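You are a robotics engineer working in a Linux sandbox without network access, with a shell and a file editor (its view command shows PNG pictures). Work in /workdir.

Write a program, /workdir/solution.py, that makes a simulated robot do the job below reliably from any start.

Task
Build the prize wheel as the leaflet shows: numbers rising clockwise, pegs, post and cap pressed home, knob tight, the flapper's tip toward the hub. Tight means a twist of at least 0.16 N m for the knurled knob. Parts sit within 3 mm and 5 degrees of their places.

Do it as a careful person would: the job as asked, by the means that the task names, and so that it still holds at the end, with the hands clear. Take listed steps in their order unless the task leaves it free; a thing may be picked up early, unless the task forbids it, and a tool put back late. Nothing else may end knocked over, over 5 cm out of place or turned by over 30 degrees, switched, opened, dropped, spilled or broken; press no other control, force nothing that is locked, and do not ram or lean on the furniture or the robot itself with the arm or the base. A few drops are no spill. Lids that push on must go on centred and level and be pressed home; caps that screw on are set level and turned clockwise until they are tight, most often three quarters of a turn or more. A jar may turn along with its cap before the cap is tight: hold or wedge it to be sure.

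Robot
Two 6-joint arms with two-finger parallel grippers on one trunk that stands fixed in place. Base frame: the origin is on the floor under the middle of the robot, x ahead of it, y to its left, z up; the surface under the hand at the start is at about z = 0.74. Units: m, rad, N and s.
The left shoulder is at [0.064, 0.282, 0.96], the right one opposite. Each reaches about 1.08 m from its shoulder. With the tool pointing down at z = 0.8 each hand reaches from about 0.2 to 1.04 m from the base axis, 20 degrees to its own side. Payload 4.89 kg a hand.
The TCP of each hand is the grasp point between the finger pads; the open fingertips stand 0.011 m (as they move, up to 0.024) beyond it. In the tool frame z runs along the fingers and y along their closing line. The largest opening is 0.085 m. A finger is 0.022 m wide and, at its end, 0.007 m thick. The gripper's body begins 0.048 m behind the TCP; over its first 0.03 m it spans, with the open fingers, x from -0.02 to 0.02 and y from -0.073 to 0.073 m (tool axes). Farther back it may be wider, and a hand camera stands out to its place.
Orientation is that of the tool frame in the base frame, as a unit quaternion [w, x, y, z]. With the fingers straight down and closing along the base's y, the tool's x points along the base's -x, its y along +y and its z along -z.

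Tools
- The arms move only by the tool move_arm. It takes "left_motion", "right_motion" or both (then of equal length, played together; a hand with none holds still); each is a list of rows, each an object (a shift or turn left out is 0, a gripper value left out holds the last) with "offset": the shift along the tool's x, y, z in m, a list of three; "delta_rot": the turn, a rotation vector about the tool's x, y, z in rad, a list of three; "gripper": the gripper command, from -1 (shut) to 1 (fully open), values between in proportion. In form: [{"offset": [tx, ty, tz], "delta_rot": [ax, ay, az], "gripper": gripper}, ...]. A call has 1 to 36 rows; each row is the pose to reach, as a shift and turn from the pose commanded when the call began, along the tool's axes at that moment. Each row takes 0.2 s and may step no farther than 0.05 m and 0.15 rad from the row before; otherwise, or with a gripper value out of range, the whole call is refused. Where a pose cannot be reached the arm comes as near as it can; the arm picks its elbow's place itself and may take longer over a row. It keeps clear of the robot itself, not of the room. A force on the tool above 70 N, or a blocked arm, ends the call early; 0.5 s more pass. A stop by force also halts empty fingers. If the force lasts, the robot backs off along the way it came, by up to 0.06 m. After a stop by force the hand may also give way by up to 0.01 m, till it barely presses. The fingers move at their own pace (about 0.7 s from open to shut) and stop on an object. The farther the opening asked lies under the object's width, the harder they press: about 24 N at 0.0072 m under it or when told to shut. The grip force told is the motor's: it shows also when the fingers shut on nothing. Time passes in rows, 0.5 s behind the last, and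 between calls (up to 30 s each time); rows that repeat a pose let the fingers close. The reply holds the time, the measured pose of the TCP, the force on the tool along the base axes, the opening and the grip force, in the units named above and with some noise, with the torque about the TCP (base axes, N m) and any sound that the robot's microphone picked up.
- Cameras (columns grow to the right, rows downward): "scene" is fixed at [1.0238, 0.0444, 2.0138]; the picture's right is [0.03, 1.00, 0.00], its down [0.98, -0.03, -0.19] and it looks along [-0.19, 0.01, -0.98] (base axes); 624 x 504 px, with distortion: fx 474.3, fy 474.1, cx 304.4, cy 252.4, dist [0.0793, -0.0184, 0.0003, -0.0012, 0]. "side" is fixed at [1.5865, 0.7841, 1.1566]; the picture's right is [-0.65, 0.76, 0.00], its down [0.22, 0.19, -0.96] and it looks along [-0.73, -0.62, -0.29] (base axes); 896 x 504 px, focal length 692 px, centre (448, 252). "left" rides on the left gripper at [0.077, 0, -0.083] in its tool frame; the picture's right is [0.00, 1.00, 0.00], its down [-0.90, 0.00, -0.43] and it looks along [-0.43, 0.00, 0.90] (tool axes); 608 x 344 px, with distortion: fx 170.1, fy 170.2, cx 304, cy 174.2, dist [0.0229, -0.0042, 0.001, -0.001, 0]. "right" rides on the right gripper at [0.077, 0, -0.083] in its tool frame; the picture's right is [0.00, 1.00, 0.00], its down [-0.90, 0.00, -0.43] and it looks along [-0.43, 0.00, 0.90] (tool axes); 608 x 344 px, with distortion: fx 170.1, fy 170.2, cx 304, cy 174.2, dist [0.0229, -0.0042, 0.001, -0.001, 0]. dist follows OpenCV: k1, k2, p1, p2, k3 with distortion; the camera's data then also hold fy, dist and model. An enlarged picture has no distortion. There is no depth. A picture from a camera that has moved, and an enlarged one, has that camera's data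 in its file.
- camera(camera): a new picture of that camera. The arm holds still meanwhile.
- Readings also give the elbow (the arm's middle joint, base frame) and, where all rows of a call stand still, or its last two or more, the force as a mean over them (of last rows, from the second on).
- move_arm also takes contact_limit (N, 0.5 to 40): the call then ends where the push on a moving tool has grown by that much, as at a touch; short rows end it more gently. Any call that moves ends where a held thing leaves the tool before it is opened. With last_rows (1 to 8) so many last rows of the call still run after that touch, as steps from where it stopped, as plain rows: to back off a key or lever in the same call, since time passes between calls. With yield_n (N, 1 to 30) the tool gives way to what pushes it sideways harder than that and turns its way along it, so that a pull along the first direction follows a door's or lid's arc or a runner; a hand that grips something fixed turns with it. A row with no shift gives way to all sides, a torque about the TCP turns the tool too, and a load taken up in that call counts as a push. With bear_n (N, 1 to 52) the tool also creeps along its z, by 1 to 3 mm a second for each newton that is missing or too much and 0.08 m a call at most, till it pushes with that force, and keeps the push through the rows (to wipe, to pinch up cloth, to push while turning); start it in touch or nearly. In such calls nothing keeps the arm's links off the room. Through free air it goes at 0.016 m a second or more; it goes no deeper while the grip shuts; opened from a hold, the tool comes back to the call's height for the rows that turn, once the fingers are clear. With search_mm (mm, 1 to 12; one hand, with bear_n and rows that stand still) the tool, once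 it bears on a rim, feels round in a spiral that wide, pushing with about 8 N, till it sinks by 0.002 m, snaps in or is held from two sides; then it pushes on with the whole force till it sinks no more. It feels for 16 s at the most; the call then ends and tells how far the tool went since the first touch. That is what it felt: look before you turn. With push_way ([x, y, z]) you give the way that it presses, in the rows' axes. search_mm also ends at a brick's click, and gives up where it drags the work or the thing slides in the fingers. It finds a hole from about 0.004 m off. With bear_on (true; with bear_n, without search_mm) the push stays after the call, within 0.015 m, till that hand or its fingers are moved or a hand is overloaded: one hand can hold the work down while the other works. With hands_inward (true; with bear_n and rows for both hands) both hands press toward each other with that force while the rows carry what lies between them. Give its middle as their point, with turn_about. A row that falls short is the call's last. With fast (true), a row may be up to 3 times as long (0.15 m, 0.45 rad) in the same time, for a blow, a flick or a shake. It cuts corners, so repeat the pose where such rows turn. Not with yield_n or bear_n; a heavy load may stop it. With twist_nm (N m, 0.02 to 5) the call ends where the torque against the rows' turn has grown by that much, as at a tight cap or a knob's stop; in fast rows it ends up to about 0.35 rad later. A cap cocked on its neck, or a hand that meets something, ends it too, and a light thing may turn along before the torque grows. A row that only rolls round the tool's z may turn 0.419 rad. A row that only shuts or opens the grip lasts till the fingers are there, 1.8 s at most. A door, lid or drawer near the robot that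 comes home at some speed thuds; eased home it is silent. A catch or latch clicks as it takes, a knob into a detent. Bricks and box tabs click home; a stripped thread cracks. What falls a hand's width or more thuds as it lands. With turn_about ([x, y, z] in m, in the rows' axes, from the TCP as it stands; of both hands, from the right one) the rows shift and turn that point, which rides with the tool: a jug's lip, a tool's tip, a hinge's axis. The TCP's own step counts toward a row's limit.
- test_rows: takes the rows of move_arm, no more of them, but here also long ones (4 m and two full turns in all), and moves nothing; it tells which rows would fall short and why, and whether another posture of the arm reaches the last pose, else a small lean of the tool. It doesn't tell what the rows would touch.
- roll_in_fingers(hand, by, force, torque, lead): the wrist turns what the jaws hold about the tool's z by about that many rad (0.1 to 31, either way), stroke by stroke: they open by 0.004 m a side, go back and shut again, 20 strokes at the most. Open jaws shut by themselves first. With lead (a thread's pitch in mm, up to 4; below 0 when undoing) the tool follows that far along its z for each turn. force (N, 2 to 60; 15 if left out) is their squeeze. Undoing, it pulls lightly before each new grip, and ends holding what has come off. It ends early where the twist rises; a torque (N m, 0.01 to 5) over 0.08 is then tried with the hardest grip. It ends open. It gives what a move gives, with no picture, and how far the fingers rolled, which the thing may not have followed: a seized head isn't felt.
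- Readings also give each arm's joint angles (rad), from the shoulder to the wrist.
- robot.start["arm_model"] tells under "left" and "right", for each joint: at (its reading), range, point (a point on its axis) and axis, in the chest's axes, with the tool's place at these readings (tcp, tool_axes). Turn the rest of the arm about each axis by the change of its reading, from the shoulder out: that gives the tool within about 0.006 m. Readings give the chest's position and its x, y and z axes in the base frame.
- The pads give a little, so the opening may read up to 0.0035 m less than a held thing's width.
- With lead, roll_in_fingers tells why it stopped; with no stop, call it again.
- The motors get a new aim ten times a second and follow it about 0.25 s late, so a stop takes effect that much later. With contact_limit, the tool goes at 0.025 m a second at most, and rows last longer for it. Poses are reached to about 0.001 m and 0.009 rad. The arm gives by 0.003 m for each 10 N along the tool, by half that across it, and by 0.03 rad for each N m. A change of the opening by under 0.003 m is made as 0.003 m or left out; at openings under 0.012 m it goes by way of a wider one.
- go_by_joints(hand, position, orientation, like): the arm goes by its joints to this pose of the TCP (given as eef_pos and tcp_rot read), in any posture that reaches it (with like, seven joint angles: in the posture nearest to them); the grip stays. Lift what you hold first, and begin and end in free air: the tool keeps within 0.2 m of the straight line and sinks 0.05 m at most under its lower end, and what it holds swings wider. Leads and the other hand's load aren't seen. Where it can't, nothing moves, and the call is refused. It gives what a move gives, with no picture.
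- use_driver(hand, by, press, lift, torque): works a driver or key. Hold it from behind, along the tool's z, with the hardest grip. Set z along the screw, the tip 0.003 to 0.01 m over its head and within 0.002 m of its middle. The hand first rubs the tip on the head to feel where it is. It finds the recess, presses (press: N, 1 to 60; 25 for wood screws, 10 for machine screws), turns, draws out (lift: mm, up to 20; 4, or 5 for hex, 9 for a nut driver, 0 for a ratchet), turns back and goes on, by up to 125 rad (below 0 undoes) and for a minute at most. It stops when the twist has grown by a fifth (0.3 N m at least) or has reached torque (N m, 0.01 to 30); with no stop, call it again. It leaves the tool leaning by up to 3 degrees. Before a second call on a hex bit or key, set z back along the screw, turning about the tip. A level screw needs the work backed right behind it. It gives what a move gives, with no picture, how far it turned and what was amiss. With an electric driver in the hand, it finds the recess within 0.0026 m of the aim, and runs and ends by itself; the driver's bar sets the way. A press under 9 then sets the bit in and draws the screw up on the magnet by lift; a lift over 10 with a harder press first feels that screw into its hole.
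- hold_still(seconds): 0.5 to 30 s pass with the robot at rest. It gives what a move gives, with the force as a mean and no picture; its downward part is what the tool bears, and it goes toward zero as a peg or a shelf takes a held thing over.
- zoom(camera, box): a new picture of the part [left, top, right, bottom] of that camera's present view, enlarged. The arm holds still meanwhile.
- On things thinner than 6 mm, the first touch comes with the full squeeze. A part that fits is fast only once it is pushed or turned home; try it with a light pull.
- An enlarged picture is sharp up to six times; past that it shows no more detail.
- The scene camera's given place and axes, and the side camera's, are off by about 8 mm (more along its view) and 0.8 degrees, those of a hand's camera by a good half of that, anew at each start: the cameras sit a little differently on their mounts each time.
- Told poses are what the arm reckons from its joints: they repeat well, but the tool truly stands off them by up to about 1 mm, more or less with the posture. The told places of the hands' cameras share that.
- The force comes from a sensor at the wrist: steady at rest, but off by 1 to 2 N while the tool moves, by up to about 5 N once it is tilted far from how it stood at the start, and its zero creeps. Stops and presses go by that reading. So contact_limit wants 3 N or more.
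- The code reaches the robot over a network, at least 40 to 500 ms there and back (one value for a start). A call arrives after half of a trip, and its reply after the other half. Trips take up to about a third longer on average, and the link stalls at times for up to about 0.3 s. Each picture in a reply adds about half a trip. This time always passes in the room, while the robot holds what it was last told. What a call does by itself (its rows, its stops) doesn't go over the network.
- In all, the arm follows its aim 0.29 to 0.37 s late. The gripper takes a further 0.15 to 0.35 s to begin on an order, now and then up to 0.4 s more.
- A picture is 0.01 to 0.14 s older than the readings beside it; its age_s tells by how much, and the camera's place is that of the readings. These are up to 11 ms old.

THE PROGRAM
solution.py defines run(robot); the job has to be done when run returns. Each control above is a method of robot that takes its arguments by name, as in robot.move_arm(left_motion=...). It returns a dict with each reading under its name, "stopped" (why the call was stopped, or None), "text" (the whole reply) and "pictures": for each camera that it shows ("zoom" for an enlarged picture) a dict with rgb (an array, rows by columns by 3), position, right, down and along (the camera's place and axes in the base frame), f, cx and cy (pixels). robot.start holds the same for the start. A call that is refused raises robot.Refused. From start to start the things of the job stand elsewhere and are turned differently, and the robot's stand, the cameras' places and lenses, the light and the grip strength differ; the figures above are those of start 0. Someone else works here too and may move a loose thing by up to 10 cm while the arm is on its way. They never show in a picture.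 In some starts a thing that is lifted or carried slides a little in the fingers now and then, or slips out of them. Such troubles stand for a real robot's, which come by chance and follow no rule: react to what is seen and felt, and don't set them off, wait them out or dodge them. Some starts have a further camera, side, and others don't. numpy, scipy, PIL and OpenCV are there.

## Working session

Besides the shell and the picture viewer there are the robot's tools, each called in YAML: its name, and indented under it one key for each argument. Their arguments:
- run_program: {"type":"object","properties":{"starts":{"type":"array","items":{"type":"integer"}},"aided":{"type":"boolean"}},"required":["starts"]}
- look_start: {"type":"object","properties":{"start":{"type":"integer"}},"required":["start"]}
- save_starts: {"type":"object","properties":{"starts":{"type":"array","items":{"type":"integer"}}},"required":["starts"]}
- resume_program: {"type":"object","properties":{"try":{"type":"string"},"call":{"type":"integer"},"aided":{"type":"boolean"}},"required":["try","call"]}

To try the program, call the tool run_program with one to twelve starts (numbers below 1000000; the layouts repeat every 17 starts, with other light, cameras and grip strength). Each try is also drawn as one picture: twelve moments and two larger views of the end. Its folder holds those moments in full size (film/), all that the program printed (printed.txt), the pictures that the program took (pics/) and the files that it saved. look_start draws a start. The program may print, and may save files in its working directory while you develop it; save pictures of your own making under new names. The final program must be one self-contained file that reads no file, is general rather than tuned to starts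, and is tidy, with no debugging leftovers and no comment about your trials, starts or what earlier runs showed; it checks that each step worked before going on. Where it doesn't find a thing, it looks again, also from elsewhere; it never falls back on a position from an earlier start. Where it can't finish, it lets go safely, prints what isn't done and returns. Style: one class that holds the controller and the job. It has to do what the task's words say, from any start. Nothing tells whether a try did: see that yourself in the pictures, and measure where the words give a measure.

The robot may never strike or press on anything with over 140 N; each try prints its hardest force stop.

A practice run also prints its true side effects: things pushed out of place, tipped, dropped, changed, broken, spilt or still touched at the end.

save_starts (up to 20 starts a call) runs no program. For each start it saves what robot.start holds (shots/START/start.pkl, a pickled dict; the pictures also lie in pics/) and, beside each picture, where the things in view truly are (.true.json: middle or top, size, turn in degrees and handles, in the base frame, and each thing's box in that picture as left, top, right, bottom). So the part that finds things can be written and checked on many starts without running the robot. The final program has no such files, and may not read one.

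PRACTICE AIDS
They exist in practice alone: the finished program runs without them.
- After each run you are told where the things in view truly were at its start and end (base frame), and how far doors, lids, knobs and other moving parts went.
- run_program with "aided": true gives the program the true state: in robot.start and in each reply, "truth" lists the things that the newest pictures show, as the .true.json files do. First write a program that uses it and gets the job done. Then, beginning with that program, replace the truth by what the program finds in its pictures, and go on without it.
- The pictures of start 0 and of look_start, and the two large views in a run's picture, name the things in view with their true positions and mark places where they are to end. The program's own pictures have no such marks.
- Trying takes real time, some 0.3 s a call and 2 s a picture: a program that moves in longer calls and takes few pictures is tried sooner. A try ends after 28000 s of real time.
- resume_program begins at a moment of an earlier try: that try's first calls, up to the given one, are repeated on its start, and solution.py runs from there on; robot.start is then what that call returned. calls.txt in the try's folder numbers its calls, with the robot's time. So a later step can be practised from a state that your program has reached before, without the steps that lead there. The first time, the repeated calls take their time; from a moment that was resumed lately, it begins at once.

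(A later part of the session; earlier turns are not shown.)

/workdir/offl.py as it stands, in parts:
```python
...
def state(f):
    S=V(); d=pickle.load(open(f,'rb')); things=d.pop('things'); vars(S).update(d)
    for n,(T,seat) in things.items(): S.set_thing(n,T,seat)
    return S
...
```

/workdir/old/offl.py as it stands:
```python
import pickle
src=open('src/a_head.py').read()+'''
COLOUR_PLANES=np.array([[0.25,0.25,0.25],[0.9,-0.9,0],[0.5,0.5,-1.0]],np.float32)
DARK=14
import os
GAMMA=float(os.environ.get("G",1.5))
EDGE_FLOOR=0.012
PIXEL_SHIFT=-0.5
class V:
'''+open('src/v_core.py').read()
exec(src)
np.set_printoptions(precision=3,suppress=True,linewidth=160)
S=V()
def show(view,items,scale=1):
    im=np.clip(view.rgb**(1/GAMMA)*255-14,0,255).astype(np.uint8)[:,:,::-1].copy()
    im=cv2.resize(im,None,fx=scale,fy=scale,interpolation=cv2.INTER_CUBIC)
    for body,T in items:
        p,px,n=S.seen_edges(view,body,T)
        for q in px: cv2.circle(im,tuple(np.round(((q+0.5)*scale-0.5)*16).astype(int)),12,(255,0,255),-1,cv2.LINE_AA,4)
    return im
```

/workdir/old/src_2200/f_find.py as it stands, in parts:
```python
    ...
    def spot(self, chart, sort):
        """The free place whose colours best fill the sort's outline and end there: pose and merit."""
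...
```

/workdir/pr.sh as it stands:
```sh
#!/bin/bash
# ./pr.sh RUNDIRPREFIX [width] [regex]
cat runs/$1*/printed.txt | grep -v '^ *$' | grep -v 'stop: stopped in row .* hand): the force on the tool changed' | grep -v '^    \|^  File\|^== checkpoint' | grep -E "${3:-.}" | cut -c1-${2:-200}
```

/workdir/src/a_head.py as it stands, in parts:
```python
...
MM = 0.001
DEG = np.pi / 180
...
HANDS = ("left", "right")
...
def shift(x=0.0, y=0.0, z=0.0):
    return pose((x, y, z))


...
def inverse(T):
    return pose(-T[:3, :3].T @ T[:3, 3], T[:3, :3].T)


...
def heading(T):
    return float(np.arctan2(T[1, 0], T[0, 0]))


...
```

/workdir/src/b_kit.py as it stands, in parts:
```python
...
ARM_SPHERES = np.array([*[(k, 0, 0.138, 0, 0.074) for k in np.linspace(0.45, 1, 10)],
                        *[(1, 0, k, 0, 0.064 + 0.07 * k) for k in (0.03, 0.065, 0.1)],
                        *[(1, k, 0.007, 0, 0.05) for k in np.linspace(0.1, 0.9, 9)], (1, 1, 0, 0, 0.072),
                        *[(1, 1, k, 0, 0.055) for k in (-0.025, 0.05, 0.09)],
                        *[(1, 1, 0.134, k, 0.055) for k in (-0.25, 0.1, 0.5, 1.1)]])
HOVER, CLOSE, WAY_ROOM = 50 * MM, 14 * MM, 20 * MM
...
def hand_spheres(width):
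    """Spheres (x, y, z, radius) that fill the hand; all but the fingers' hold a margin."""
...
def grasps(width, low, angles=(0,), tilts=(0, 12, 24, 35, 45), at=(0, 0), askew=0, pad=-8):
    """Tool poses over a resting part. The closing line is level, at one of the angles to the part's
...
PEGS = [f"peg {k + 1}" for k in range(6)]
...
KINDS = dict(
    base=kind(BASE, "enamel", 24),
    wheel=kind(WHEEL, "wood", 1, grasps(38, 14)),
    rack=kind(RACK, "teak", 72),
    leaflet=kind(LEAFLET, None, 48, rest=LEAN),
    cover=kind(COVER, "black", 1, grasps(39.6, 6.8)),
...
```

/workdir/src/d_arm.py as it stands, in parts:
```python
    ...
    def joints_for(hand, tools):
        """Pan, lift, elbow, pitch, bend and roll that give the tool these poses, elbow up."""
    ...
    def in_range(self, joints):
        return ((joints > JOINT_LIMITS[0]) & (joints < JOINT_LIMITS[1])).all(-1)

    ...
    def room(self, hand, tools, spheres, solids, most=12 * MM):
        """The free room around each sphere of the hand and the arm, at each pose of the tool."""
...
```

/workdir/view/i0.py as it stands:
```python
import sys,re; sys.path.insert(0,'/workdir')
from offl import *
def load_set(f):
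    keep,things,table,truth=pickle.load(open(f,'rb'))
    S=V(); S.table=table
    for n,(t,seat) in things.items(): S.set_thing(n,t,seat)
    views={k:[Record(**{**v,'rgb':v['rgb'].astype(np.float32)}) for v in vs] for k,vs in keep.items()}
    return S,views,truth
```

```bash
cd /workdir && ./pr.sh 033_start128 200 | grep -v checkpoint | sed -n '20,200p'; ./pr.sh 033_start94 200 | grep -v checkpoint | sed -n '20,45p'
```

```text
[59 98s] load bearing 0.9849 (841.5 -139.6 92.2 h-29.9 t0.3) v005 [-0.22  0.04 -0.15 -0.16  0.54  0.1 ]
[60 100s] down bearing 49.16 [-2.2  0.6  1.7] [ 0.42  0.06 49.14 -9.99  1.88  3.28]
   stop: stopped in row 6 (left hand): it sank and bears again, or is held from two sides; the commanded pose is now th
[62 118s] searched bearing -0.6306 [-0.5 -0.5  2.1] [  1.92  -1.44  -0.66  -1.41  -6.2  -17.03]
[65 122s] locate base 0.8916 (841.3 -140.1 0.0 h90.5 t0.0) v006
[66 122s] inspect bearing 0.9185 (841.3 -140.2 22.0 h90.5 t0.0) v007 [-0.05  0.01 -0.04  0.    0.    0.  ]
[66 122s] plan peg 1 right rough tilt -40 w10 cost 5.4 turn 0 [ 0.71 -0.48]
[69 134s] locate peg 1 0.9357 (1005.9 -139.5 4.9 h43.3 t90.0) v008
[71 137s] at grasp [ 0.25 -0.17  0.99  5.81 -2.84 -3.34] [ 0.5  0.2 -0.5]
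[72 139s] grip 0 0.01 [-2.7 -2.1  8. ]
Setback: the fingers missed the peg 1.
[77 149s] work base 0.8966 (839.9 -140.9 0.0 h90.5 t0.0)
[78 149s] locate leaflet 0.8841 (611.8 -119.1 -0.1 h-0.1 t61.0) v009
[88 149s] plan peg 5 right rough tilt 40 w10 cost 14.3 turn 0 [ 0.63 -0.01]
[91 168s] locate peg 5 0.9619 (1009.8 -140.2 4.8 h30.1 t90.0) v010
[91 168s] plan peg 5 right rough tilt -40 w10 cost 14.1 turn 0 [0.64 0.19]
[94 177s] locate peg 5 0.8812 (1009.5 -141.4 4.6 h30.1 t90.0) v011
[96 180s] at grasp [ 0.74  0.1   7.67 -2.37 -1.64 -2.9 ] [-0.3 -0.1 -0.3]
Setback: the fingers met something at the peg 5.
[99 188s] work base 0.9017 (839.9 -140.9 0.0 h90.5 t0.0)
[100 188s] locate leaflet 0.8847 (614.2 -119.0 -0.1 h0.3 t61.0) v012
[110 188s] plan peg 5 right rough tilt -40 w10 cost 14.3 turn 0 [0.47 0.16]
[112 205s] locate peg 5 0.8561 (1009.4 -140.9 4.8 h30.2 t90.0) v013
[112 205s] plan peg 5 right rough tilt 40 w10 cost 13.4 turn 0 [ 0.72 -0.49]
[115 213s] locate peg 5 0.9556 (1009.8 -140.1 4.8 h30.1 t90.0) v014
[117 217s] at grasp [ 0.39 -0.65  6.92 -4.67 -0.31 -3.89] [ 0.  -1.   0.2]
Setback: the fingers met something at the peg 5.
[121 226s] work base 0.9012 (839.9 -140.9 0.0 h90.5 t0.0)
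[122 226s] locate leaflet 0.8917 (616.3 -118.5 -0.1 h0.6 t61.0) v015
[132 226s] seek ['peg 6'] left
[142 226s] plan peg 4 right rough tilt -40 w10 cost 13.6 turn 0 [ 0.52 -0.61]
[144 250s] locate peg 4 0.8786 (1009.4 -141.4 4.8 h30.2 t90.0) v016
[144 250s] plan peg 4 right rough tilt -40 w10 cost 13.4 turn 0 [ 0.72 -0.49]
[146 252s] locate peg 4 0.9208 (1009.8 -141.2 4.6 h30.1 t90.0) v017
[148 257s] at grasp [ 0.36  0.51  6.52 -1.03 -2.7   5.48] [ 0.2  0.  -0.8]
Setback: the fingers met something at the peg 4.
[151 264s] work base 0.8926 (839.9 -140.9 0.0 h90.5 t0.0)
[152 264s] locate leaflet 0.8886 (617.9 -118.5 -0.2 h1.0 t61.0) v018
[162 264s] plan peg 4 right rough tilt -40 w10 cost 13.7 turn 0 [ 0.52 -0.61]
[164 282s] locate peg 4 0.87 (1009.4 -141.2 4.8 h30.2 t90.0) v019
[164 282s] plan peg 4 right rough tilt -40 w10 cost 14.1 turn 0 [ 0.76 -0.37]
[166 284s] locate peg 4 0.907 (1009.5 -141.3 4.7 h30.1 t90.0) v020
[168 289s] at grasp [ 0.38  0.09  4.83  1.92 -3.14 -1.06] [-0.3  0.5  0.4]
Setback: the fingers met something at the peg 4.
[171 296s] work base 0.9018 (839.9 -140.9 0.0 h90.5 t0.0)
[172 296s] locate leaflet 0.9005 (618.7 -118.6 -0.2 h1.2 t61.0) v021
[182 296s] plan peg 4 right rough tilt 40 w10 cost 14.4 turn 0 [ 0.73 -0.4 ]
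[185 316s] locate peg 4 0.9247 (1010.2 -139.8 4.9 h29.9 t90.0) v022
[185 316s] plan peg 4 right rough tilt -40 w10 cost 13.9 turn 0 [ 0.74 -0.45]
[188 324s] locate peg 4 0.8713 (1009.7 -141.2 4.7 h30.1 t90.0) v023
[190 328s] at grasp [ 0.41 -0.39  4.69 -0.06 -5.62 -0.64] [0.7 0.  0.7]
Setback: the fingers met something at the peg 4.
[193 336s] work base 0.8998 (839.9 -140.9 0.0 h90.5 t0.0)
[194 336s] locate leaflet 0.9211 (619.4 -118.6 -0.3 h1.3 t61.0) v024
[204 336s] seek ['peg 6'] left
[214 336s] plan peg 4 right rough tilt -40 w10 cost 13.6 turn 0 [0.47 0.16]
[216 359s] locate peg 4 0.8598 (1009.8 -141.3 4.8 h30.3 t90.0) v025
[216 359s] plan peg 4 right rough tilt 40 w10 cost 14.3 turn 0 [ 0.52 -0.65]
[219 367s] locate peg 4 0.9649 (1010.1 -140.0 4.7 h30.0 t90.0) v026
[221 371s] at grasp [ 0.34 -0.11  4.91  0.77  1.15 -0.43] [0.2 1.  0. ]
Setback: the fingers met something at the peg 4.
[225 380s] work base 0.9036 (840.0 -140.9 0.0 h90.5 t0.0)
[226 380s] locate leaflet 0.898 (620.2 -118.7 -0.3 h1.6 t61.0) v027
[236 380s] seek ['peg 6'] left
[246 380s] plan peg 4 right rough tilt -40 w10 cost 13.7 turn 0 [ 0.77 -0.38]
[248 402s] locate peg 4 0.8779 (1009.6 -141.2 4.7 h30.2 t90.0) v028
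[248 402s] plan peg 4 right rough tilt 40 w10 cost 14.7 turn 0 [ 0.52 -0.65]
[251 410s] locate peg 4 0.9709 (1010.1 -140.0 4.6 h30.1 t90.0) v029
[253 414s] at grasp [ 1.11 -0.27  4.99  3.07 -6.73 -7.53] [-0.1 -1.2  0.3]
Setback: the fingers met something at the peg 4.
[257 423s] work base 0.8964 (839.9 -140.9 0.0 h90.5 t0.0)
[258 423s] locate leaflet 0.925 (621.1 -118.4 -0.3 h1.7 t61.0) v030
[268 423s] plan peg 4 right rough tilt 40 w10 cost 14.0 turn 0 [ 0.71 -0.48]
[271 442s] locate peg 4 0.9391 (1009.9 -140.0 4.8 h30.0 t90.0) v031
[271 442s] plan peg 4 right rough tilt -40 w10 cost 15.5 turn 0 [ 0.71 -0.48]
[274 450s] locate peg 4 0.8614 (1009.6 -141.2 4.6 h30.1 t90.0) v032
[276 453s] at grasp [ 0.24 -0.03  3.54  2.41 -4.95 -1.45] [ 0.4 -0.5  0.3]
Setback: the fingers met something at the peg 4.
[279 461s] work base 0.9036 (839.9 -140.9 0.0 h90.5 t0.0)
[280 461s] locate leaflet 0.921 (621.6 -118.5 -0.4 h1.9 t61.0) v033
[290 461s] plan peg 4 right rough tilt -40 w10 cost 13.4 turn 0 [ 0.76 -0.37]
[292 479s] locate peg 4 0.7993 (1009.5 -140.9 4.8 h30.3 t90.0) v034
[292 479s] plan peg 4 right rough tilt -40 w10 cost 13.8 turn 0 [ 0.72 -0.49]
[294 482s] locate peg 4 0.9092 (1009.7 -141.2 4.5 h30.1 t90.0) v035
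[296 485s] at grasp [ 0.24 -0.37  2.66 -4.02  2.52 -7.01] [-0.6 -0.5 -0.1]
Setback: the fingers met something at the peg 4.
Not done: wheel, segment 1, segment 2, segment 3, segment 4, segment 5, segment 6, peg 1, peg 2, peg 3, peg 4, peg 5, peg 6, cover, knob, post, flapper, cap.
real 540 s, 298 calls
[58 114s] inspect bearing 0.8874 (838.4 -140.6 21.9 h89.9 t0.0) v005 [ 0.09 -0.02 -0.02  0.    0.    0.  ]
[58 114s] plan peg 2 right rough tilt -40 w10 cost 11.7 turn 0 [ 0.71 -0.48]
[61 127s] locate peg 2 0.975 (1007.4 -137.8 4.9 h43.4 t90.0) v006
[63 132s] at grasp [-0.06  0.22  2.28  8.01 -4.33 -4.87] [0.  0.8 0.9]
[64 134s] grip 0.01 0.01 [0.5 0.2 1. ]
[67 142s] laid peg 2 -0.7246
[69 146s] plan wheel right  tilt 0 w38 cost 0.0 turn 0 
[71 150s] locate wheel 0.9755 (918.2 -498.4 -0.2 h11.6 t0.0) v007
[73 154s] at grasp [ 0.37 -0.12 -0.84  2.24  1.72  1.19] [ 1.  -1.4 -0.5]
[74 156s] grip 0.0381 0.038 [-0.2 -0.9  0.6]
[78 164s] load wheel 1 (838.6 -140.8 92.4 h15.7 t0.2) v008 [ 0.01 -0.23  0.15 -0.67  1.17 -0.48]
[79 167s] down wheel 39.23 [ 0.2  0.4 -0.3] [ 0.26  0.2  39.23  0.45  2.97  0.71]
[82 171s] load wheel 0.9884 (839.4 -141.4 92.3 h15.2 t0.2) v009 [-1.23 -0.27  0.31 -1.6  -4.07  1.56]
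[83 174s] down wheel 39.22 [ 1.6 -0.7  1.8] [ 1.    0.66 39.22  3.57 -4.53  0.75]
[87 203s] searched wheel -0.6829 [0.2 0.7 3. ] [ 2.7  -0.04 -0.68 11.25 -1.45 14.86]
[94 213s] locate wheel 0.9718 (839.8 -140.5 31.7 h101.5 t0.0) v010
[94 213s] plan segment 1 left  tilt 0 w53 cost 0.3 turn 0 
[97 223s] locate segment 1 0.9145 (824.5 110.0 -0.3 h-179.1 t0.0) v011
[99 227s] at grasp [ 0.48  0.28  0.45  2.83  0.02 -5.17] [-0.4  0.1 -0.2]
[100 230s] grip 0.0529 0.0527 [-0.2  0.  -0.2]
[103 234s] locate wheel 0.9784 (839.5 -141.5 31.6 h101.3 t0.0) v012
[105 237s] load segment 1 0.99 (792.0 -87.0 56.4 h131.3 t0.3) v013 [ 0.19 -0.28 -0.55 -0.05  2.56  1.28]
[106 240s] down segment 1 0.03728 [0.1 0.  1.2] [-0.2  -0.13  0.04 -3.26 -2.22  0.97]
[109 244s] locate wheel 0.9884 (839.3 -141.7 31.5 h101.3 t0.0) v014
[110 244s] inspect segment 1 0.881 (791.0 -86.7 43.6 h131.1 t0.0) v015 [ 0.19 -0.04  0.08  0.    0.   -3.47]
[110 244s] plan segment 2 left  tilt -12 w53 cost 0.6 turn 0 
```

```bash
cd /workdir && cat > view/l1.py <<'E'
from i0 import *
import sys
f=sorted(glob.glob('runs/033_start111/state*.pkl'))
S=state(f[int(sys.argv[1])]); print(f[int(sys.argv[1])])
name=max(PEGS,key=lambda n:S.things[n].T[0,3] if n in S.things else 0)
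T=S.things[name].T; print(name,T[:3,3],np.arctan2(T[1,2],T[0,2])/DEG)
for n in ('base','leaflet','rack','knob','cap','post'): print(n,S.things[n].T[:3,3],heading(S.things[n].T)/DEG)
rest=KINDS[name].rest; spot=T@inverse(rest)
solids=S.solids([name]); sph=hand_spheres(0.024); nh=len(sph)
small=np.r_[sph[:,3]<0.02,np.zeros(len(ARM_SPHERES),bool)]; big=np.r_[sph[:,3]>=0.02,np.zeros(len(ARM_SPHERES),bool)]; arm=~(small|big)
for hand in HANDS[::-1]:
  print(hand,'rows tilt; cols askew; cell: hand-body/arm room mm')
  asks=(-60,-45,-30,-22,-15,-8,0,8,15,22)
  print('     ',''.join('%10d'%a for a in asks))
  for tilt in (30,35,40,45,50,55,60,65,70,75):
    row=''
    for ask in asks:
        best=None
        for h in grasps(10,0.8,(0,180),(tilt,),(2,0),ask):
            tool=spot@h.tool
            if tool[0,2]<0 or tool[2,0]<0: continue
            j=S.joints_for(hand,tool)
            r=S.room(hand,tool[None],sph,solids,0.05)[0]
            best='%4.0f/%3.0f%s'%(r[big].min()/MM,r[arm].min()/MM,' ' if S.in_range(j) and S.in_range(S.joints_for(hand,shift(z=HOVER)@tool)) else 'x')
        row+='%10s'%best
    print('%4d '%tilt,row)
E
python3 view/l1.py 1
```

```text
runs/033_start111/state0058.pkl
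peg 2 [ 1.007 -0.142  0.745] 45.347262395983165
base [ 0.839 -0.14   0.74 ] 90.34091961176256
leaflet [ 0.611 -0.12   0.74 ] -0.35169259169087347
rack [ 0.674 -0.196  0.74 ] 89.6797771966853
knob [0.695 0.018 0.74 ] 0.0
cap [0.651 0.102 0.74 ] 0.0
post [ 0.674 -0.085  0.755] 89.6797771966853
right rows tilt; cols askew; cell: hand-body/arm room mm
             -60       -45       -30       -22       -15        -8         0         8        15        22
  30     39/-60    39/-35    39/-27x   39/-27    39/-30    39/-36    39/-46    39/-61    39/-73x   39/-85x
  35     37/-44    37/-22    37/-15x   37/-15    37/-17    37/-22    37/-31    37/-45    37/-62    37/-80x
  40     34/-37    34/-17    34/-10x   34/-10    34/-12    34/-17    34/-26    34/-39    34/-55    34/-72 
  45     29/-38    29/-17x   29/-11x   29/-11    31/-13    31/-18    31/-27    31/-39    31/-53    31/-71 
  50     19/-44    13/-23x   18/-16x   19/-16    21/-18    22/-24    22/-33    27/-44    27/-57    27/-74 
  55      9/-55    -1/-32x    7/-25x    9/-26    10/-28    12/-34    12/-43    21/-54    23/-66    23/-77 
  60     -2/-66   -16/-45x   -4/-39x   -2/-39    -1/-41     1/-47     4/-57    13/-69    13/-76    13/-81 
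  65    -13/-73   -30/-62x  -14/-60x  -13/-59x  -12/-58    -9/-63    -5/-72     3/-80     3/-84     3/-89 
  70    -24/-83   -37/-85x  -26/-85x  -24/-85x  -23/-84   -20/-82   -11/-83    -9/-91    -9/-96    -9/-90 
  75   -31/-109x -33/-110x -31/-110x -31/-110x -31/-109x -31/-108  -20/-106  -20/-102   -20/-96   -20/-90x
left rows tilt; cols askew; cell: hand-body/arm room mm
             -60       -45       -30       -22       -15        -8         0         8        15        22
  30     39/-28x   39/-20x   39/-13x   39/-13x   39/-13x   39/-12x   39/-11x   39/-10x   39/ -9x   39/ -8x
  35     37/-30x   37/-20x   37/-15x   37/-15x   37/-15x   37/-12x   37/ -9x   37/ -7x   37/ -5x   37/ -5x
  40     34/-31x   34/-21x   34/-17x   34/-17x   34/-13x   34/-10x   34/ -7x   34/ -4x   34/ -2x   34/ -1x
  45     29/-32x   29/-21x   29/-19x   29/-16x   31/-12x   31/ -8x   31/-10x   31/-11x   31/-10x   31/ -8x
  50     19/-33x   13/-21x   18/-20x   19/-15x   21/-18x   22/-20x   22/-19x   27/-20x   27/-19x   27/-16x
  55      9/-34x   -1/-29x    7/-36x    9/-25x   10/-31x   12/-33x   12/-30x   21/-26x   23/-26x   23/-24x
  60     -2/-35x  -16/-39x   -4/-41x   -2/-33x   -1/-40x    1/-45x    4/-42x   13/-34x   13/-31x   13/-30x
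  65    -13/-53x  -30/-45x  -14/-39x  -13/-45x  -12/-43x   -9/-49x   -5/-53x    3/-44x    3/-35x    3/-34x
  70    -24/-76x  -37/-68x  -26/-56x  -24/-55x  -23/-51x  -20/-52x  -11/-57x   -9/-53x   -9/-41x   -9/-37x
  75    -31/-98x  -33/-90x  -31/-78x  -31/-70x  -31/-64x  -31/-62x  -20/-58x  -20/-62x  -20/-46x  -20/-40x
```

View /workdir/runs/033_start111/film.png

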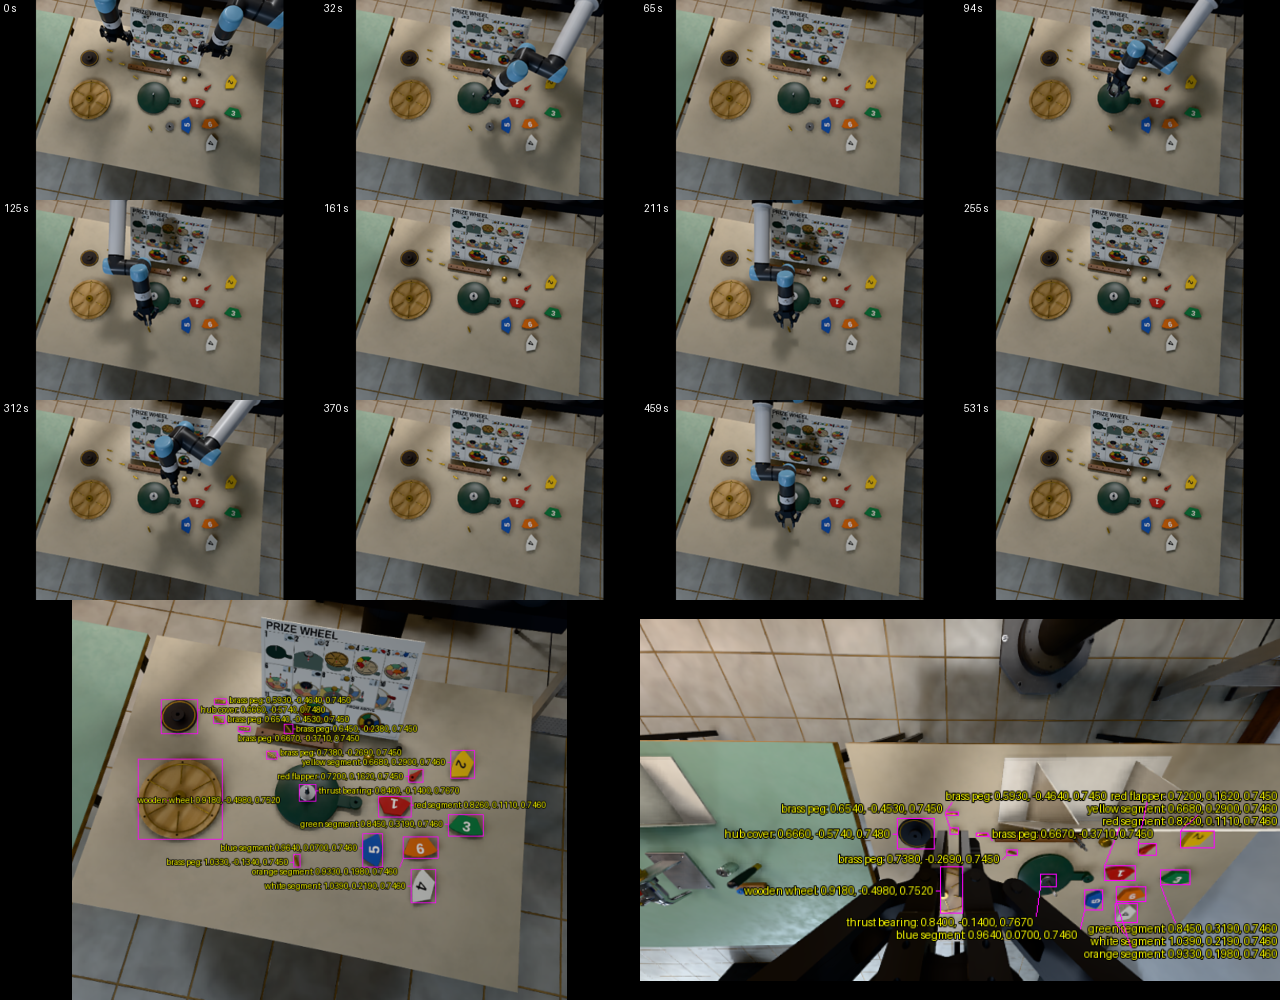

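```bash
cd /workdir && for r in 027_start26 028_start43 029_start60; do echo == $r; ./pr.sh $r 150 | grep -v checkpoint | grep -n -i -E "peg|Setback|leaflet|stop" | head -34; done; ls runs | tr '\n' ' ' | tail -c 900
```

```text
== 027_start26
16:Setback: the fingers missed the bearing.
18:[64 93s] plan peg 1 right rough tilt 45 w10 cost 4.7 turn 0 [ 0.63 -0.36]
19:[67 110s] locate peg 1 0.9711 (1006.3 -137.6 4.8 h43.7 t90.0) v002
21:Setback: the fingers met something at the peg 1.
23:[83 122s] plan peg 1 right rough tilt 45 w10 cost 5.0 turn 0 [ 0.56 -0.63]
24:[86 138s] locate peg 1 0.9638 (1006.3 -137.7 4.8 h43.7 t90.0) v003
26:Setback: the fingers met something at the peg 1.
28:[102 150s] plan peg 1 right rough tilt 45 w10 cost 5.6 turn 0 [ 0.55 -0.62]
29:[105 167s] locate peg 1 0.9745 (1006.3 -137.5 4.8 h43.7 t90.0) v004
31:Setback: the fingers met something at the peg 1.
33:[121 179s] plan peg 1 right rough tilt 45 w10 cost 5.6 turn 0 [ 0.54 -0.66]
34:[124 196s] locate peg 1 0.952 (1006.6 -137.4 4.8 h43.8 t90.0) v005
36:Setback: the fingers met something at the peg 1.
38:[140 208s] plan peg 1 right rough tilt 45 w10 cost 6.5 turn 0 [ 0.56 -0.63]
39:[143 225s] locate peg 1 0.9805 (1006.2 -137.5 4.8 h43.7 t90.0) v006
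41:Setback: the fingers met something at the peg 1.
43:[159 237s] plan peg 1 right rough tilt 45 w10 cost 6.5 turn 0 [ 0.56 -0.64]
44:[162 256s] locate peg 1 0.9667 (1006.1 -137.5 4.8 h43.7 t90.0) v007
46:Setback: the fingers met something at the peg 1.
48:[178 268s] plan peg 1 right rough tilt 45 w10 cost 6.6 turn 0 [ 0.53 -0.62]
49:[181 285s] locate peg 1 0.9516 (1006.1 -137.7 4.8 h43.7 t90.0) v008
51:Setback: the fingers met something at the peg 1.
53:[197 297s] plan peg 1 right rough tilt 45 w10 cost 7.3 turn 0 [ 0.54 -0.62]
54:[200 314s] locate peg 1 0.9752 (1006.4 -137.7 4.8 h43.7 t90.0) v009
56:Setback: the fingers met something at the peg 1.
58:[216 326s] plan peg 1 right rough tilt 45 w10 cost 7.4 turn 0 [ 0.74 -0.39]
59:[219 343s] locate peg 1 0.9626 (1006.2 -137.7 4.8 h43.7 t90.0) v010
61:Setback: the fingers met something at the peg 1.
63:[235 355s] plan peg 1 right rough tilt 45 w10 cost 8.3 turn 0 [ 0.55 -0.62]
64:[238 372s] locate peg 1 0.9807 (1006.3 -137.5 4.8 h43.8 t90.0) v011
66:Setback: the fingers met something at the peg 1.
67:Not done: bearing, wheel, segment 1, segment 2, segment 3, segment 4, segment 5, segment 6, peg 1, peg 2, peg 3, peg 4, peg 5, peg 6, cover, knob, pos
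== 028_start43
21:[58 110s] plan peg 1 right rough tilt -38 w10 cost 5.1 turn 0 [ 0.71 -0.47]
22:[61 122s] locate peg 1 0.8252 (1006.2 -137.0 4.9 h43.4 t90.0) v006
25:[65 129s] DROP peg 1 (1004.8 -135.5 7.7 h33.3 t89.8)
26:Setback: the peg 1 slipped out of the fingers.
28:[70 139s] locate leaflet 0.768 (611.8 -118.1 -0.0 h0.0 t61.0) v007
29:[80 139s] plan peg 1 right rough tilt -38 w10 cost 5.2 turn 0 [ 0.71 -0.48]
30:[82 159s] locate peg 1 0.7993 (1004.5 -131.4 4.9 h33.1 t90.0) v008
33:Setback: the fingers missed the peg 1.
35:[90 174s] locate leaflet 0.7656 (611.7 -118.0 -0.1 h0.0 t61.0) v009
36:[100 174s] plan peg 2 right rough tilt -38 w10 cost 5.5 turn 0 [ 0.73 -0.49]
37:[102 194s] locate peg 2 0.8512 (1004.7 -128.5 4.9 h17.7 t90.0) v010
40:Setback: the fingers missed the peg 2.
42:[110 209s] locate leaflet 0.7682 (611.7 -118.0 -0.1 h0.0 t61.0) v011
43:[120 209s] plan peg 2 right rough tilt -38 w10 cost 12.9 turn 0 [ 0.71 -0.47]
44:[122 229s] locate peg 2 0.8615 (1007.0 -130.1 4.9 h16.8 t90.0) v012
47:Setback: the fingers missed the peg 2.
49:[130 245s] locate leaflet 0.7732 (611.8 -118.1 -0.1 h0.1 t61.0) v013
50:[140 245s] plan peg 2 right rough tilt -38 w10 cost 12.7 turn 0 [ 0.71 -0.48]
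51:[142 265s] locate peg 2 0.8339 (1008.4 -128.4 4.9 h17.9 t90.0) v014
54:Setback: the fingers missed the peg 2.
56:[150 280s] locate leaflet 0.7682 (612.2 -118.2 -0.2 h0.2 t61.0) v015
129:[292 543s] plan peg 3 right  tilt 45 w10 cost 0.4 turn 0 
130:[295 554s] locate peg 3 0.9977 (594.3 -445.2 4.9 h-94.6 t90.0) v054
134:[304 571s] load peg 3 0.8883 (821.5 -245.7 52.0 h51.2 t1.7) v056 [-0.49  0.23 -0.3  -0.11 -0.38  1.99]
135:[305 573s] down peg 3 2.824 [0.2 1.4 1.4] [ 0.27  0.16  2.77  3.65  0.49 -1.61]
137:[309 577s] inspect peg 3 0.8811 (822.5 -244.9 38.3 h-39.3 t0.8) v058 [-0.04  0.84  4.37 11.84  5.61  0.  ]
138:[309 577s] plan peg 4 right  tilt 45 w10 cost 0.5 turn 0 
139:[312 586s] locate peg 4 0.9792 (660.7 -435.2 4.9 h-112.7 t90.0) v059
143:[320 600s] load peg 4 0.9808 (755.5 -71.1 52.2 h-70.1 t2.1) v061 [-0.46  0.3  -0.34 -0.31 -0.11 11.09]
144:[321 603s] down peg 4 2.409 [ 0.2 -0.1  1. ] [ 1.2   0.04  2.31 -1.19 -9.44 -1.7 ]
146:[325 606s] inspect peg 4 0.8266 (756.3 -71.3 37.7 h-39.7 t0.4) v063 [ 0.88 -0.57  3.69 -6.09 -1.8   0.  ]
147:[325 606s] plan peg 5 right  tilt 45 w10 cost 0.6 turn 0 
148:[327 613s] locate peg 5 0.9896 (744.5 -251.8 4.8 h-112.3 t90.0) v064
152:[335 628s] load peg 5 0.8585 (857.4 -31.8 52.3 h-54.5 t2.2) v066 [-0.   -0.41 -0.5   0.32  0.24 -9.46]
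== 029_start60
14:Setback: the bearing isn't where it was.
16:[50 85s] locate leaflet 0.9816 (612.0 -121.5 -0.0 h0.4 t61.0) v002
22:Setback: the bearing slipped out of the fingers.
24:[73 119s] locate leaflet 0.9842 (612.0 -121.5 -0.0 h0.3 t61.0) v004
42:   stop: stopped in row 6 (right hand): it sank and bears again, or is held from two sides; the commanded pose is now t
110:[238 377s] plan peg 3 right  tilt 45 w10 cost 0.4 turn 0 
111:[241 387s] locate peg 3 0.9995 (595.0 -445.6 4.8 h-94.3 t90.0) v049
115:[250 401s] load peg 3 0.8193 (834.5 -248.6 51.4 h56.0 t1.9) v051 [ 0.71 -0.35  0.39  0.14  0.08 -0.2 ]
116:[251 402s] down peg 3 2.66 [-0.2 -0.4  1.5] [ 0.37  0.75  2.54  1.27 -8.14  6.02]
118:[255 405s] inspect peg 3 0.8056 (834.7 -248.2 40.0 h-32.4 t1.6) v053 [-0.73 -1.17  6.08 27.18  5.58 -0.  ]
119:[255 405s] plan peg 2 right  tilt 45 w10 cost 0.5 turn 0 
120:[258 412s] locate peg 2 0.9942 (661.9 -435.7 4.9 h-112.3 t90.0) v054
124:[266 425s] load peg 2 0.4908 (848.1 -32.7 50.7 h-48.6 t1.7) v056 [ 0.79  0.22  1.29 -0.43 -0.53 19.93]
125:[267 427s] down peg 2 5.085 [-0.1  2.1  2. ] [ 0.16  0.82  5.05 -1.77 -0.08 -2.27]
127:[271 430s] inspect peg 2 0.3925 (848.3 -34.5 42.7 h-34.3 t1.5) v058 [ -0.21  -2.39   8.45 -26.17  -3.45   0.  ]
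129:[274 434s] inspect peg 2 0.2759 (850.3 -33.0 33.9 h-34.1 t1.9) v060 [ 1.77 -0.87 -0.06 28.78 15.97 -0.  ]
130:Setback: the peg 2 isn't in its seat.
132:[278 439s] locate leaflet 0.9814 (612.0 -121.4 -0.1 h0.3 t61.0) v061
133:[288 439s] seek ['peg 6'] left
134:[298 439s] plan peg 4 right  tilt 45 w10 cost 0.7 turn 0 
135:[301 458s] locate peg 4 0.9896 (745.8 -251.7 4.9 h68.0 t90.0) v062
139:[309 470s] load peg 4 0.7759 (750.5 -79.4 51.5 h-64.0 t1.9) v064 [ 0.6  -0.35  0.15  0.25  0.19 -6.22]
140:[310 472s] down peg 4 2.991 [ 1.  -0.8  2. ] [-0.07  0.44  2.92 -4.01  1.08  2.55]
142:[314 474s] inspect peg 4 0.8375 (751.5 -80.9 38.7 h-33.5 t0.4) v066 [ 1.35 -0.07  4.2   5.47 -4.29 -0.  ]
143:[314 474s] plan peg 6 left  tilt 35 w10 cost 0.4 turn 0 
144:[317 484s] locate peg 6 0.974 (766.6 -53.3 4.9 h-81.1 t90.0) v067
148:[326 499s] load peg 6 0.6914 (847.9 -31.0 52.1 h-49.5 t1.9) v069 [ 0.63 -0.16  0.34  0.07  0.04 -2.28]
149:[327 500s] down peg 6 8.687 [-0.4 -0.1 -0.2] [ 0.12  0.69  8.59 -1.28 -5.61  0.42]
151:[332 506s] load peg 6 0.5816 (853.1 -32.2 51.7 h-52.6 t1.7) v071 [-0.18 -0.09 -0.07 -0.03  0.31  4.91]
152:[333 508s] down peg 6 -2.474 [ 0.2 -0.5  1.9] [ -0.5    0.74  -2.59   1.33 -10.59   3.63]
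154:[337 510s] inspect peg 6 0.5843 (854.3 -33.7 40.6 h-38.3 t0.5) v073 [ 0.1  -1.67  6.74 -5.1   6.27  0.  ]
156:[340 513s] inspect peg 6 0.6781 (857.7 -33.8 42.7 h-38.5 t2.9) v075 [  2.03   0.16   9.27 -34.81 -37.39  -0.  ]
157:[340 513s] plan peg 5 right  tilt 45 w10 cost 1.0 turn 0 
158:[343 523s] locate peg 5 1 (666.0 -390.5 4.9 h85.1 t90.0) v076
002_start0 003_start0 004_start0 005_start0 006_start0 006_start1 006_start10 006_start11 006_start2 006_start3 006_start4 006_start5 006_start6 006_start7 006_start8 006_start9 007_start12 007_start13 007_start14 007_start15 007_start16 008_start0 009_start0 010_start0 011_start0 012_start0 013_start0 014_start0 015_start0 016_start0 017_start1 018_start17 018_start18 018_start19 018_start20 019_start17 019_start18 019_start19 019_start20 020_start21 020_start22 020_start23 020_start24 021_start21 022_start21 023_start21 024_start21 025_start21 026_start21 027_start25 027_start26 027_start27 027_start28 028_start29 028_start30 028_start43 028_start45 029_start31 029_start32 029_start33 029_start60 030_start71 030_start74 030_start77 030_start80 031_start77 032_start0 032_start1 032_start2 032_start3 033_start111 033_start128 033_start36 033_start94 
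```

```bash
cd /workdir && ./pr.sh 028_start43 170 | grep -v checkpoint | sed -n '21,58p'; echo; ./pr.sh 028_start43 170 | grep -v checkpoint | tail -32;  echo; ./pr.sh 029_start60 170 | grep -v checkpoint | tail -40
```

```text
[58 110s] plan peg 1 right rough tilt -38 w10 cost 5.1 turn 0 [ 0.71 -0.47]
[61 122s] locate peg 1 0.8252 (1006.2 -137.0 4.9 h43.4 t90.0) v006
[63 126s] at grasp [ 0.63 -0.14  0.72 -1.98 -1.66  1.96] [ 0.  -0.6  0.1]
[64 128s] grip 0.0084 0.01 [-0.4  0.8  2.9]
[65 129s] DROP peg 1 (1004.8 -135.5 7.7 h33.3 t89.8)
Setback: the peg 1 slipped out of the fingers.
[69 139s] work base 0.9417 (839.6 -139.3 -0.1 h90.1 t0.0)
[70 139s] locate leaflet 0.768 (611.8 -118.1 -0.0 h0.0 t61.0) v007
[80 139s] plan peg 1 right rough tilt -38 w10 cost 5.2 turn 0 [ 0.71 -0.48]
[82 159s] locate peg 1 0.7993 (1004.5 -131.4 4.9 h33.1 t90.0) v008
[84 163s] at grasp [-0.11 -0.02 -0.14 -1.67 -1.03 -2.89] [ 0.7 -0.3  0.1]
[85 164s] grip 0.0059 0.01 [-1.9 -0.1  3.5]
Setback: the fingers missed the peg 1.
[89 174s] work base 0.9386 (839.6 -139.2 -0.1 h90.1 t0.0)
[90 174s] locate leaflet 0.7656 (611.7 -118.0 -0.1 h0.0 t61.0) v009
[100 174s] plan peg 2 right rough tilt -38 w10 cost 5.5 turn 0 [ 0.73 -0.49]
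[102 194s] locate peg 2 0.8512 (1004.7 -128.5 4.9 h17.7 t90.0) v010
[104 198s] at grasp [ 0.16 -0.2   0.29  1.77 -2.4   2.25] [ 0.1 -0.2 -0.1]
[105 200s] grip 0.0059 0.01 [-0.8 -0.4  3.1]
Setback: the fingers missed the peg 2.
[109 209s] work base 0.9406 (839.6 -139.3 -0.1 h90.1 t0.0)
[110 209s] locate leaflet 0.7682 (611.7 -118.0 -0.1 h0.0 t61.0) v011
[120 209s] plan peg 2 right rough tilt -38 w10 cost 12.9 turn 0 [ 0.71 -0.47]
[122 229s] locate peg 2 0.8615 (1007.0 -130.1 4.9 h16.8 t90.0) v012
[124 233s] at grasp [ 0.33  0.6   1.09  0.92  0.03 -0.27] [-0.7  0.1  0.4]
[125 235s] grip 0.0055 0.01 [-2.2 -0.9  3.7]
Setback: the fingers missed the peg 2.
[129 245s] work base 0.9445 (839.6 -139.3 -0.1 h90.1 t0.0)
[130 245s] locate leaflet 0.7732 (611.8 -118.1 -0.1 h0.1 t61.0) v013
[140 245s] plan peg 2 right rough tilt -38 w10 cost 12.7 turn 0 [ 0.71 -0.48]
[142 265s] locate peg 2 0.8339 (1008.4 -128.4 4.9 h17.9 t90.0) v014
[144 269s] at grasp [ 0.52 -0.36  1.78 -3.2  -7.67  2.03] [ 0.   0.2 -0.4]
[145 271s] grip 0 0.01 [-2.1 -0.4  6.4]
Setback: the fingers missed the peg 2.
[149 280s] work base 0.943 (839.6 -139.3 -0.1 h90.1 t0.0)
[150 280s] locate leaflet 0.7682 (612.2 -118.2 -0.2 h0.2 t61.0) v015
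[160 280s] plan wheel right  tilt 0 w38 cost 0.3 turn 0 
[163 300s] locate wheel 0.9919 (917.9 -497.8 -0.3 h11.5 t0.0) v016

[392 743s] locate wheel 0.8888 (839.2 -140.4 31.6 h19.0 t0.0) v082
[393 743s] inspect peg 6 0.9035 (860.9 -33.9 37.1 h19.0 t0.4) v083 [ 0.6  -1.08  3.54 -4.21  6.39 -0.  ]
Setback: no hand can take the peg 2.
[396 751s] work wheel 0.9323 (839.1 -139.9 31.6 h19.0 t0.0)
[397 751s] locate leaflet 0.7706 (612.1 -118.1 -0.2 h0.2 t61.0) v084
Setback: no hand can take the peg 2.
[408 751s] work wheel 0.9196 (839.0 -139.9 31.6 h19.0 t0.0)
[409 751s] locate leaflet 0.7682 (612.2 -118.2 -0.2 h0.2 t61.0) v085
Setback: no hand can take the peg 2.
[420 751s] work wheel 0.9322 (839.1 -139.9 31.6 h19.0 t0.0)
[421 751s] locate leaflet 0.7682 (612.2 -118.1 -0.2 h0.2 t61.0) v086
Setback: no hand can take the peg 2.
[432 751s] work wheel 0.9167 (839.1 -139.9 31.6 h19.0 t0.0)
[433 751s] locate leaflet 0.7682 (612.2 -118.2 -0.2 h0.2 t61.0) v087
Setback: no hand can take the peg 2.
[444 751s] work wheel 0.9323 (839.1 -139.9 31.6 h19.0 t0.0)
[445 751s] locate leaflet 0.776 (612.1 -118.2 -0.3 h0.2 t61.0) v088
Setback: no hand can take the peg 2.
[456 751s] work wheel 0.9363 (839.1 -139.9 31.6 h19.0 t0.0)
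[457 751s] locate leaflet 0.7734 (612.1 -118.2 -0.3 h0.2 t61.0) v089
Setback: no hand can take the peg 2.
[468 751s] work wheel 0.9165 (839.1 -139.9 31.6 h19.0 t0.0)
[469 751s] locate leaflet 0.776 (612.1 -118.1 -0.3 h0.2 t61.0) v090
Setback: no hand can take the peg 2.
[480 751s] work wheel 0.9216 (839.1 -139.9 31.6 h19.0 t0.0)
[481 751s] locate leaflet 0.7917 (612.1 -118.1 -0.3 h0.2 t61.0) v091
Setback: no hand can take the peg 2.
[492 751s] work wheel 0.9226 (839.1 -139.8 31.6 h19.0 t0.0)
[493 751s] locate leaflet 0.7969 (612.1 -118.1 -0.4 h0.2 t61.0) v092
Setback: no hand can take the peg 2.
Not done: peg 1, peg 2, peg 3, peg 4, peg 5, peg 6, cover, knob, post, flapper, cap.
real 915 s, 503 calls

[407 614s] locate wheel 0.8859 (840.5 -140.1 31.6 h18.9 t0.0) v089
[407 614s] plan peg 5 left  tilt 45 w10 cost 0.2 turn 0 
[410 622s] locate peg 5 0.8825 (588.4 225.9 4.8 h-0.3 t90.0) v090
[412 625s] at grasp [ 0.28  0.   -0.21  3.24 -3.21 -2.12] [-0.2 -0.1  0.2]
[413 626s] grip 0.0099 0.01 [-0.5 -0.4  0.5]
[416 632s] locate wheel 0.8951 (839.4 -140.9 31.5 h18.7 t0.0) v091
[418 634s] load peg 5 0.9094 (860.2 -33.6 50.1 h-56.4 t1.9) v092 [ 0.8  -0.    0.19 -0.14 -0.3   8.02]
[419 636s] down peg 5 3.969 [0.1 0.  1.9] [-0.   -0.05  3.8  -4.97 -7.28 -0.03]
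[422 638s] locate wheel 0.9037 (839.5 -140.9 31.5 h18.5 t0.0) v093
[423 638s] inspect peg 5 0.8754 (861.3 -33.7 38.4 h18.5 t0.6) v094 [ 0.03 -0.03  4.86  8.09  5.77  0.  ]
Setback: no hand can take the peg 1.
[427 646s] work wheel 0.8933 (840.8 -140.5 31.6 h18.5 t0.0)
[428 646s] locate leaflet 0.9918 (613.4 -121.4 -0.1 h0.7 t61.0) v095
Setback: no hand can take the peg 1.
[439 646s] work wheel 0.8957 (840.8 -140.5 31.6 h18.5 t0.0)
[440 646s] locate leaflet 0.9916 (613.4 -121.4 -0.1 h0.6 t61.0) v096
Setback: no hand can take the peg 1.
[451 646s] work wheel 0.8825 (840.8 -140.5 31.6 h18.5 t0.0)
[452 646s] locate leaflet 0.9917 (613.4 -121.4 -0.1 h0.6 t61.0) v097
Setback: no hand can take the peg 1.
[463 646s] work wheel 0.8908 (840.8 -140.5 31.6 h18.5 t0.0)
[464 646s] locate leaflet 0.9918 (613.4 -121.4 -0.2 h0.6 t61.0) v098
Setback: no hand can take the peg 1.
[475 646s] work wheel 0.8962 (840.8 -140.5 31.6 h18.5 t0.0)
[476 646s] locate leaflet 0.9917 (613.4 -121.4 -0.2 h0.6 t61.0) v099
Setback: no hand can take the peg 1.
[487 646s] work wheel 0.8822 (840.9 -140.5 31.6 h18.5 t0.0)
[488 646s] locate leaflet 0.9918 (613.4 -121.4 -0.2 h0.6 t61.0) v100
Setback: no hand can take the peg 1.
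[499 646s] work wheel 0.8992 (840.8 -140.5 31.6 h18.5 t0.0)
[500 646s] locate leaflet 0.9918 (613.4 -121.4 -0.2 h0.6 t61.0) v101
Setback: no hand can take the peg 1.
[511 646s] work wheel 0.8879 (840.8 -140.5 31.6 h18.5 t0.0)
[512 646s] locate leaflet 0.9892 (613.3 -121.4 -0.2 h0.6 t61.0) v102
Setback: no hand can take the peg 1.
[523 646s] work wheel 0.9022 (840.9 -140.5 31.6 h18.5 t0.0)
[524 646s] locate leaflet 0.9918 (613.3 -121.4 -0.2 h0.6 t61.0) v103
Setback: no hand can take the peg 1.
Not done: peg 1, peg 2, peg 3, peg 4, peg 5, peg 6, cover, knob, post, flapper, cap.
real 987 s, 534 calls
```

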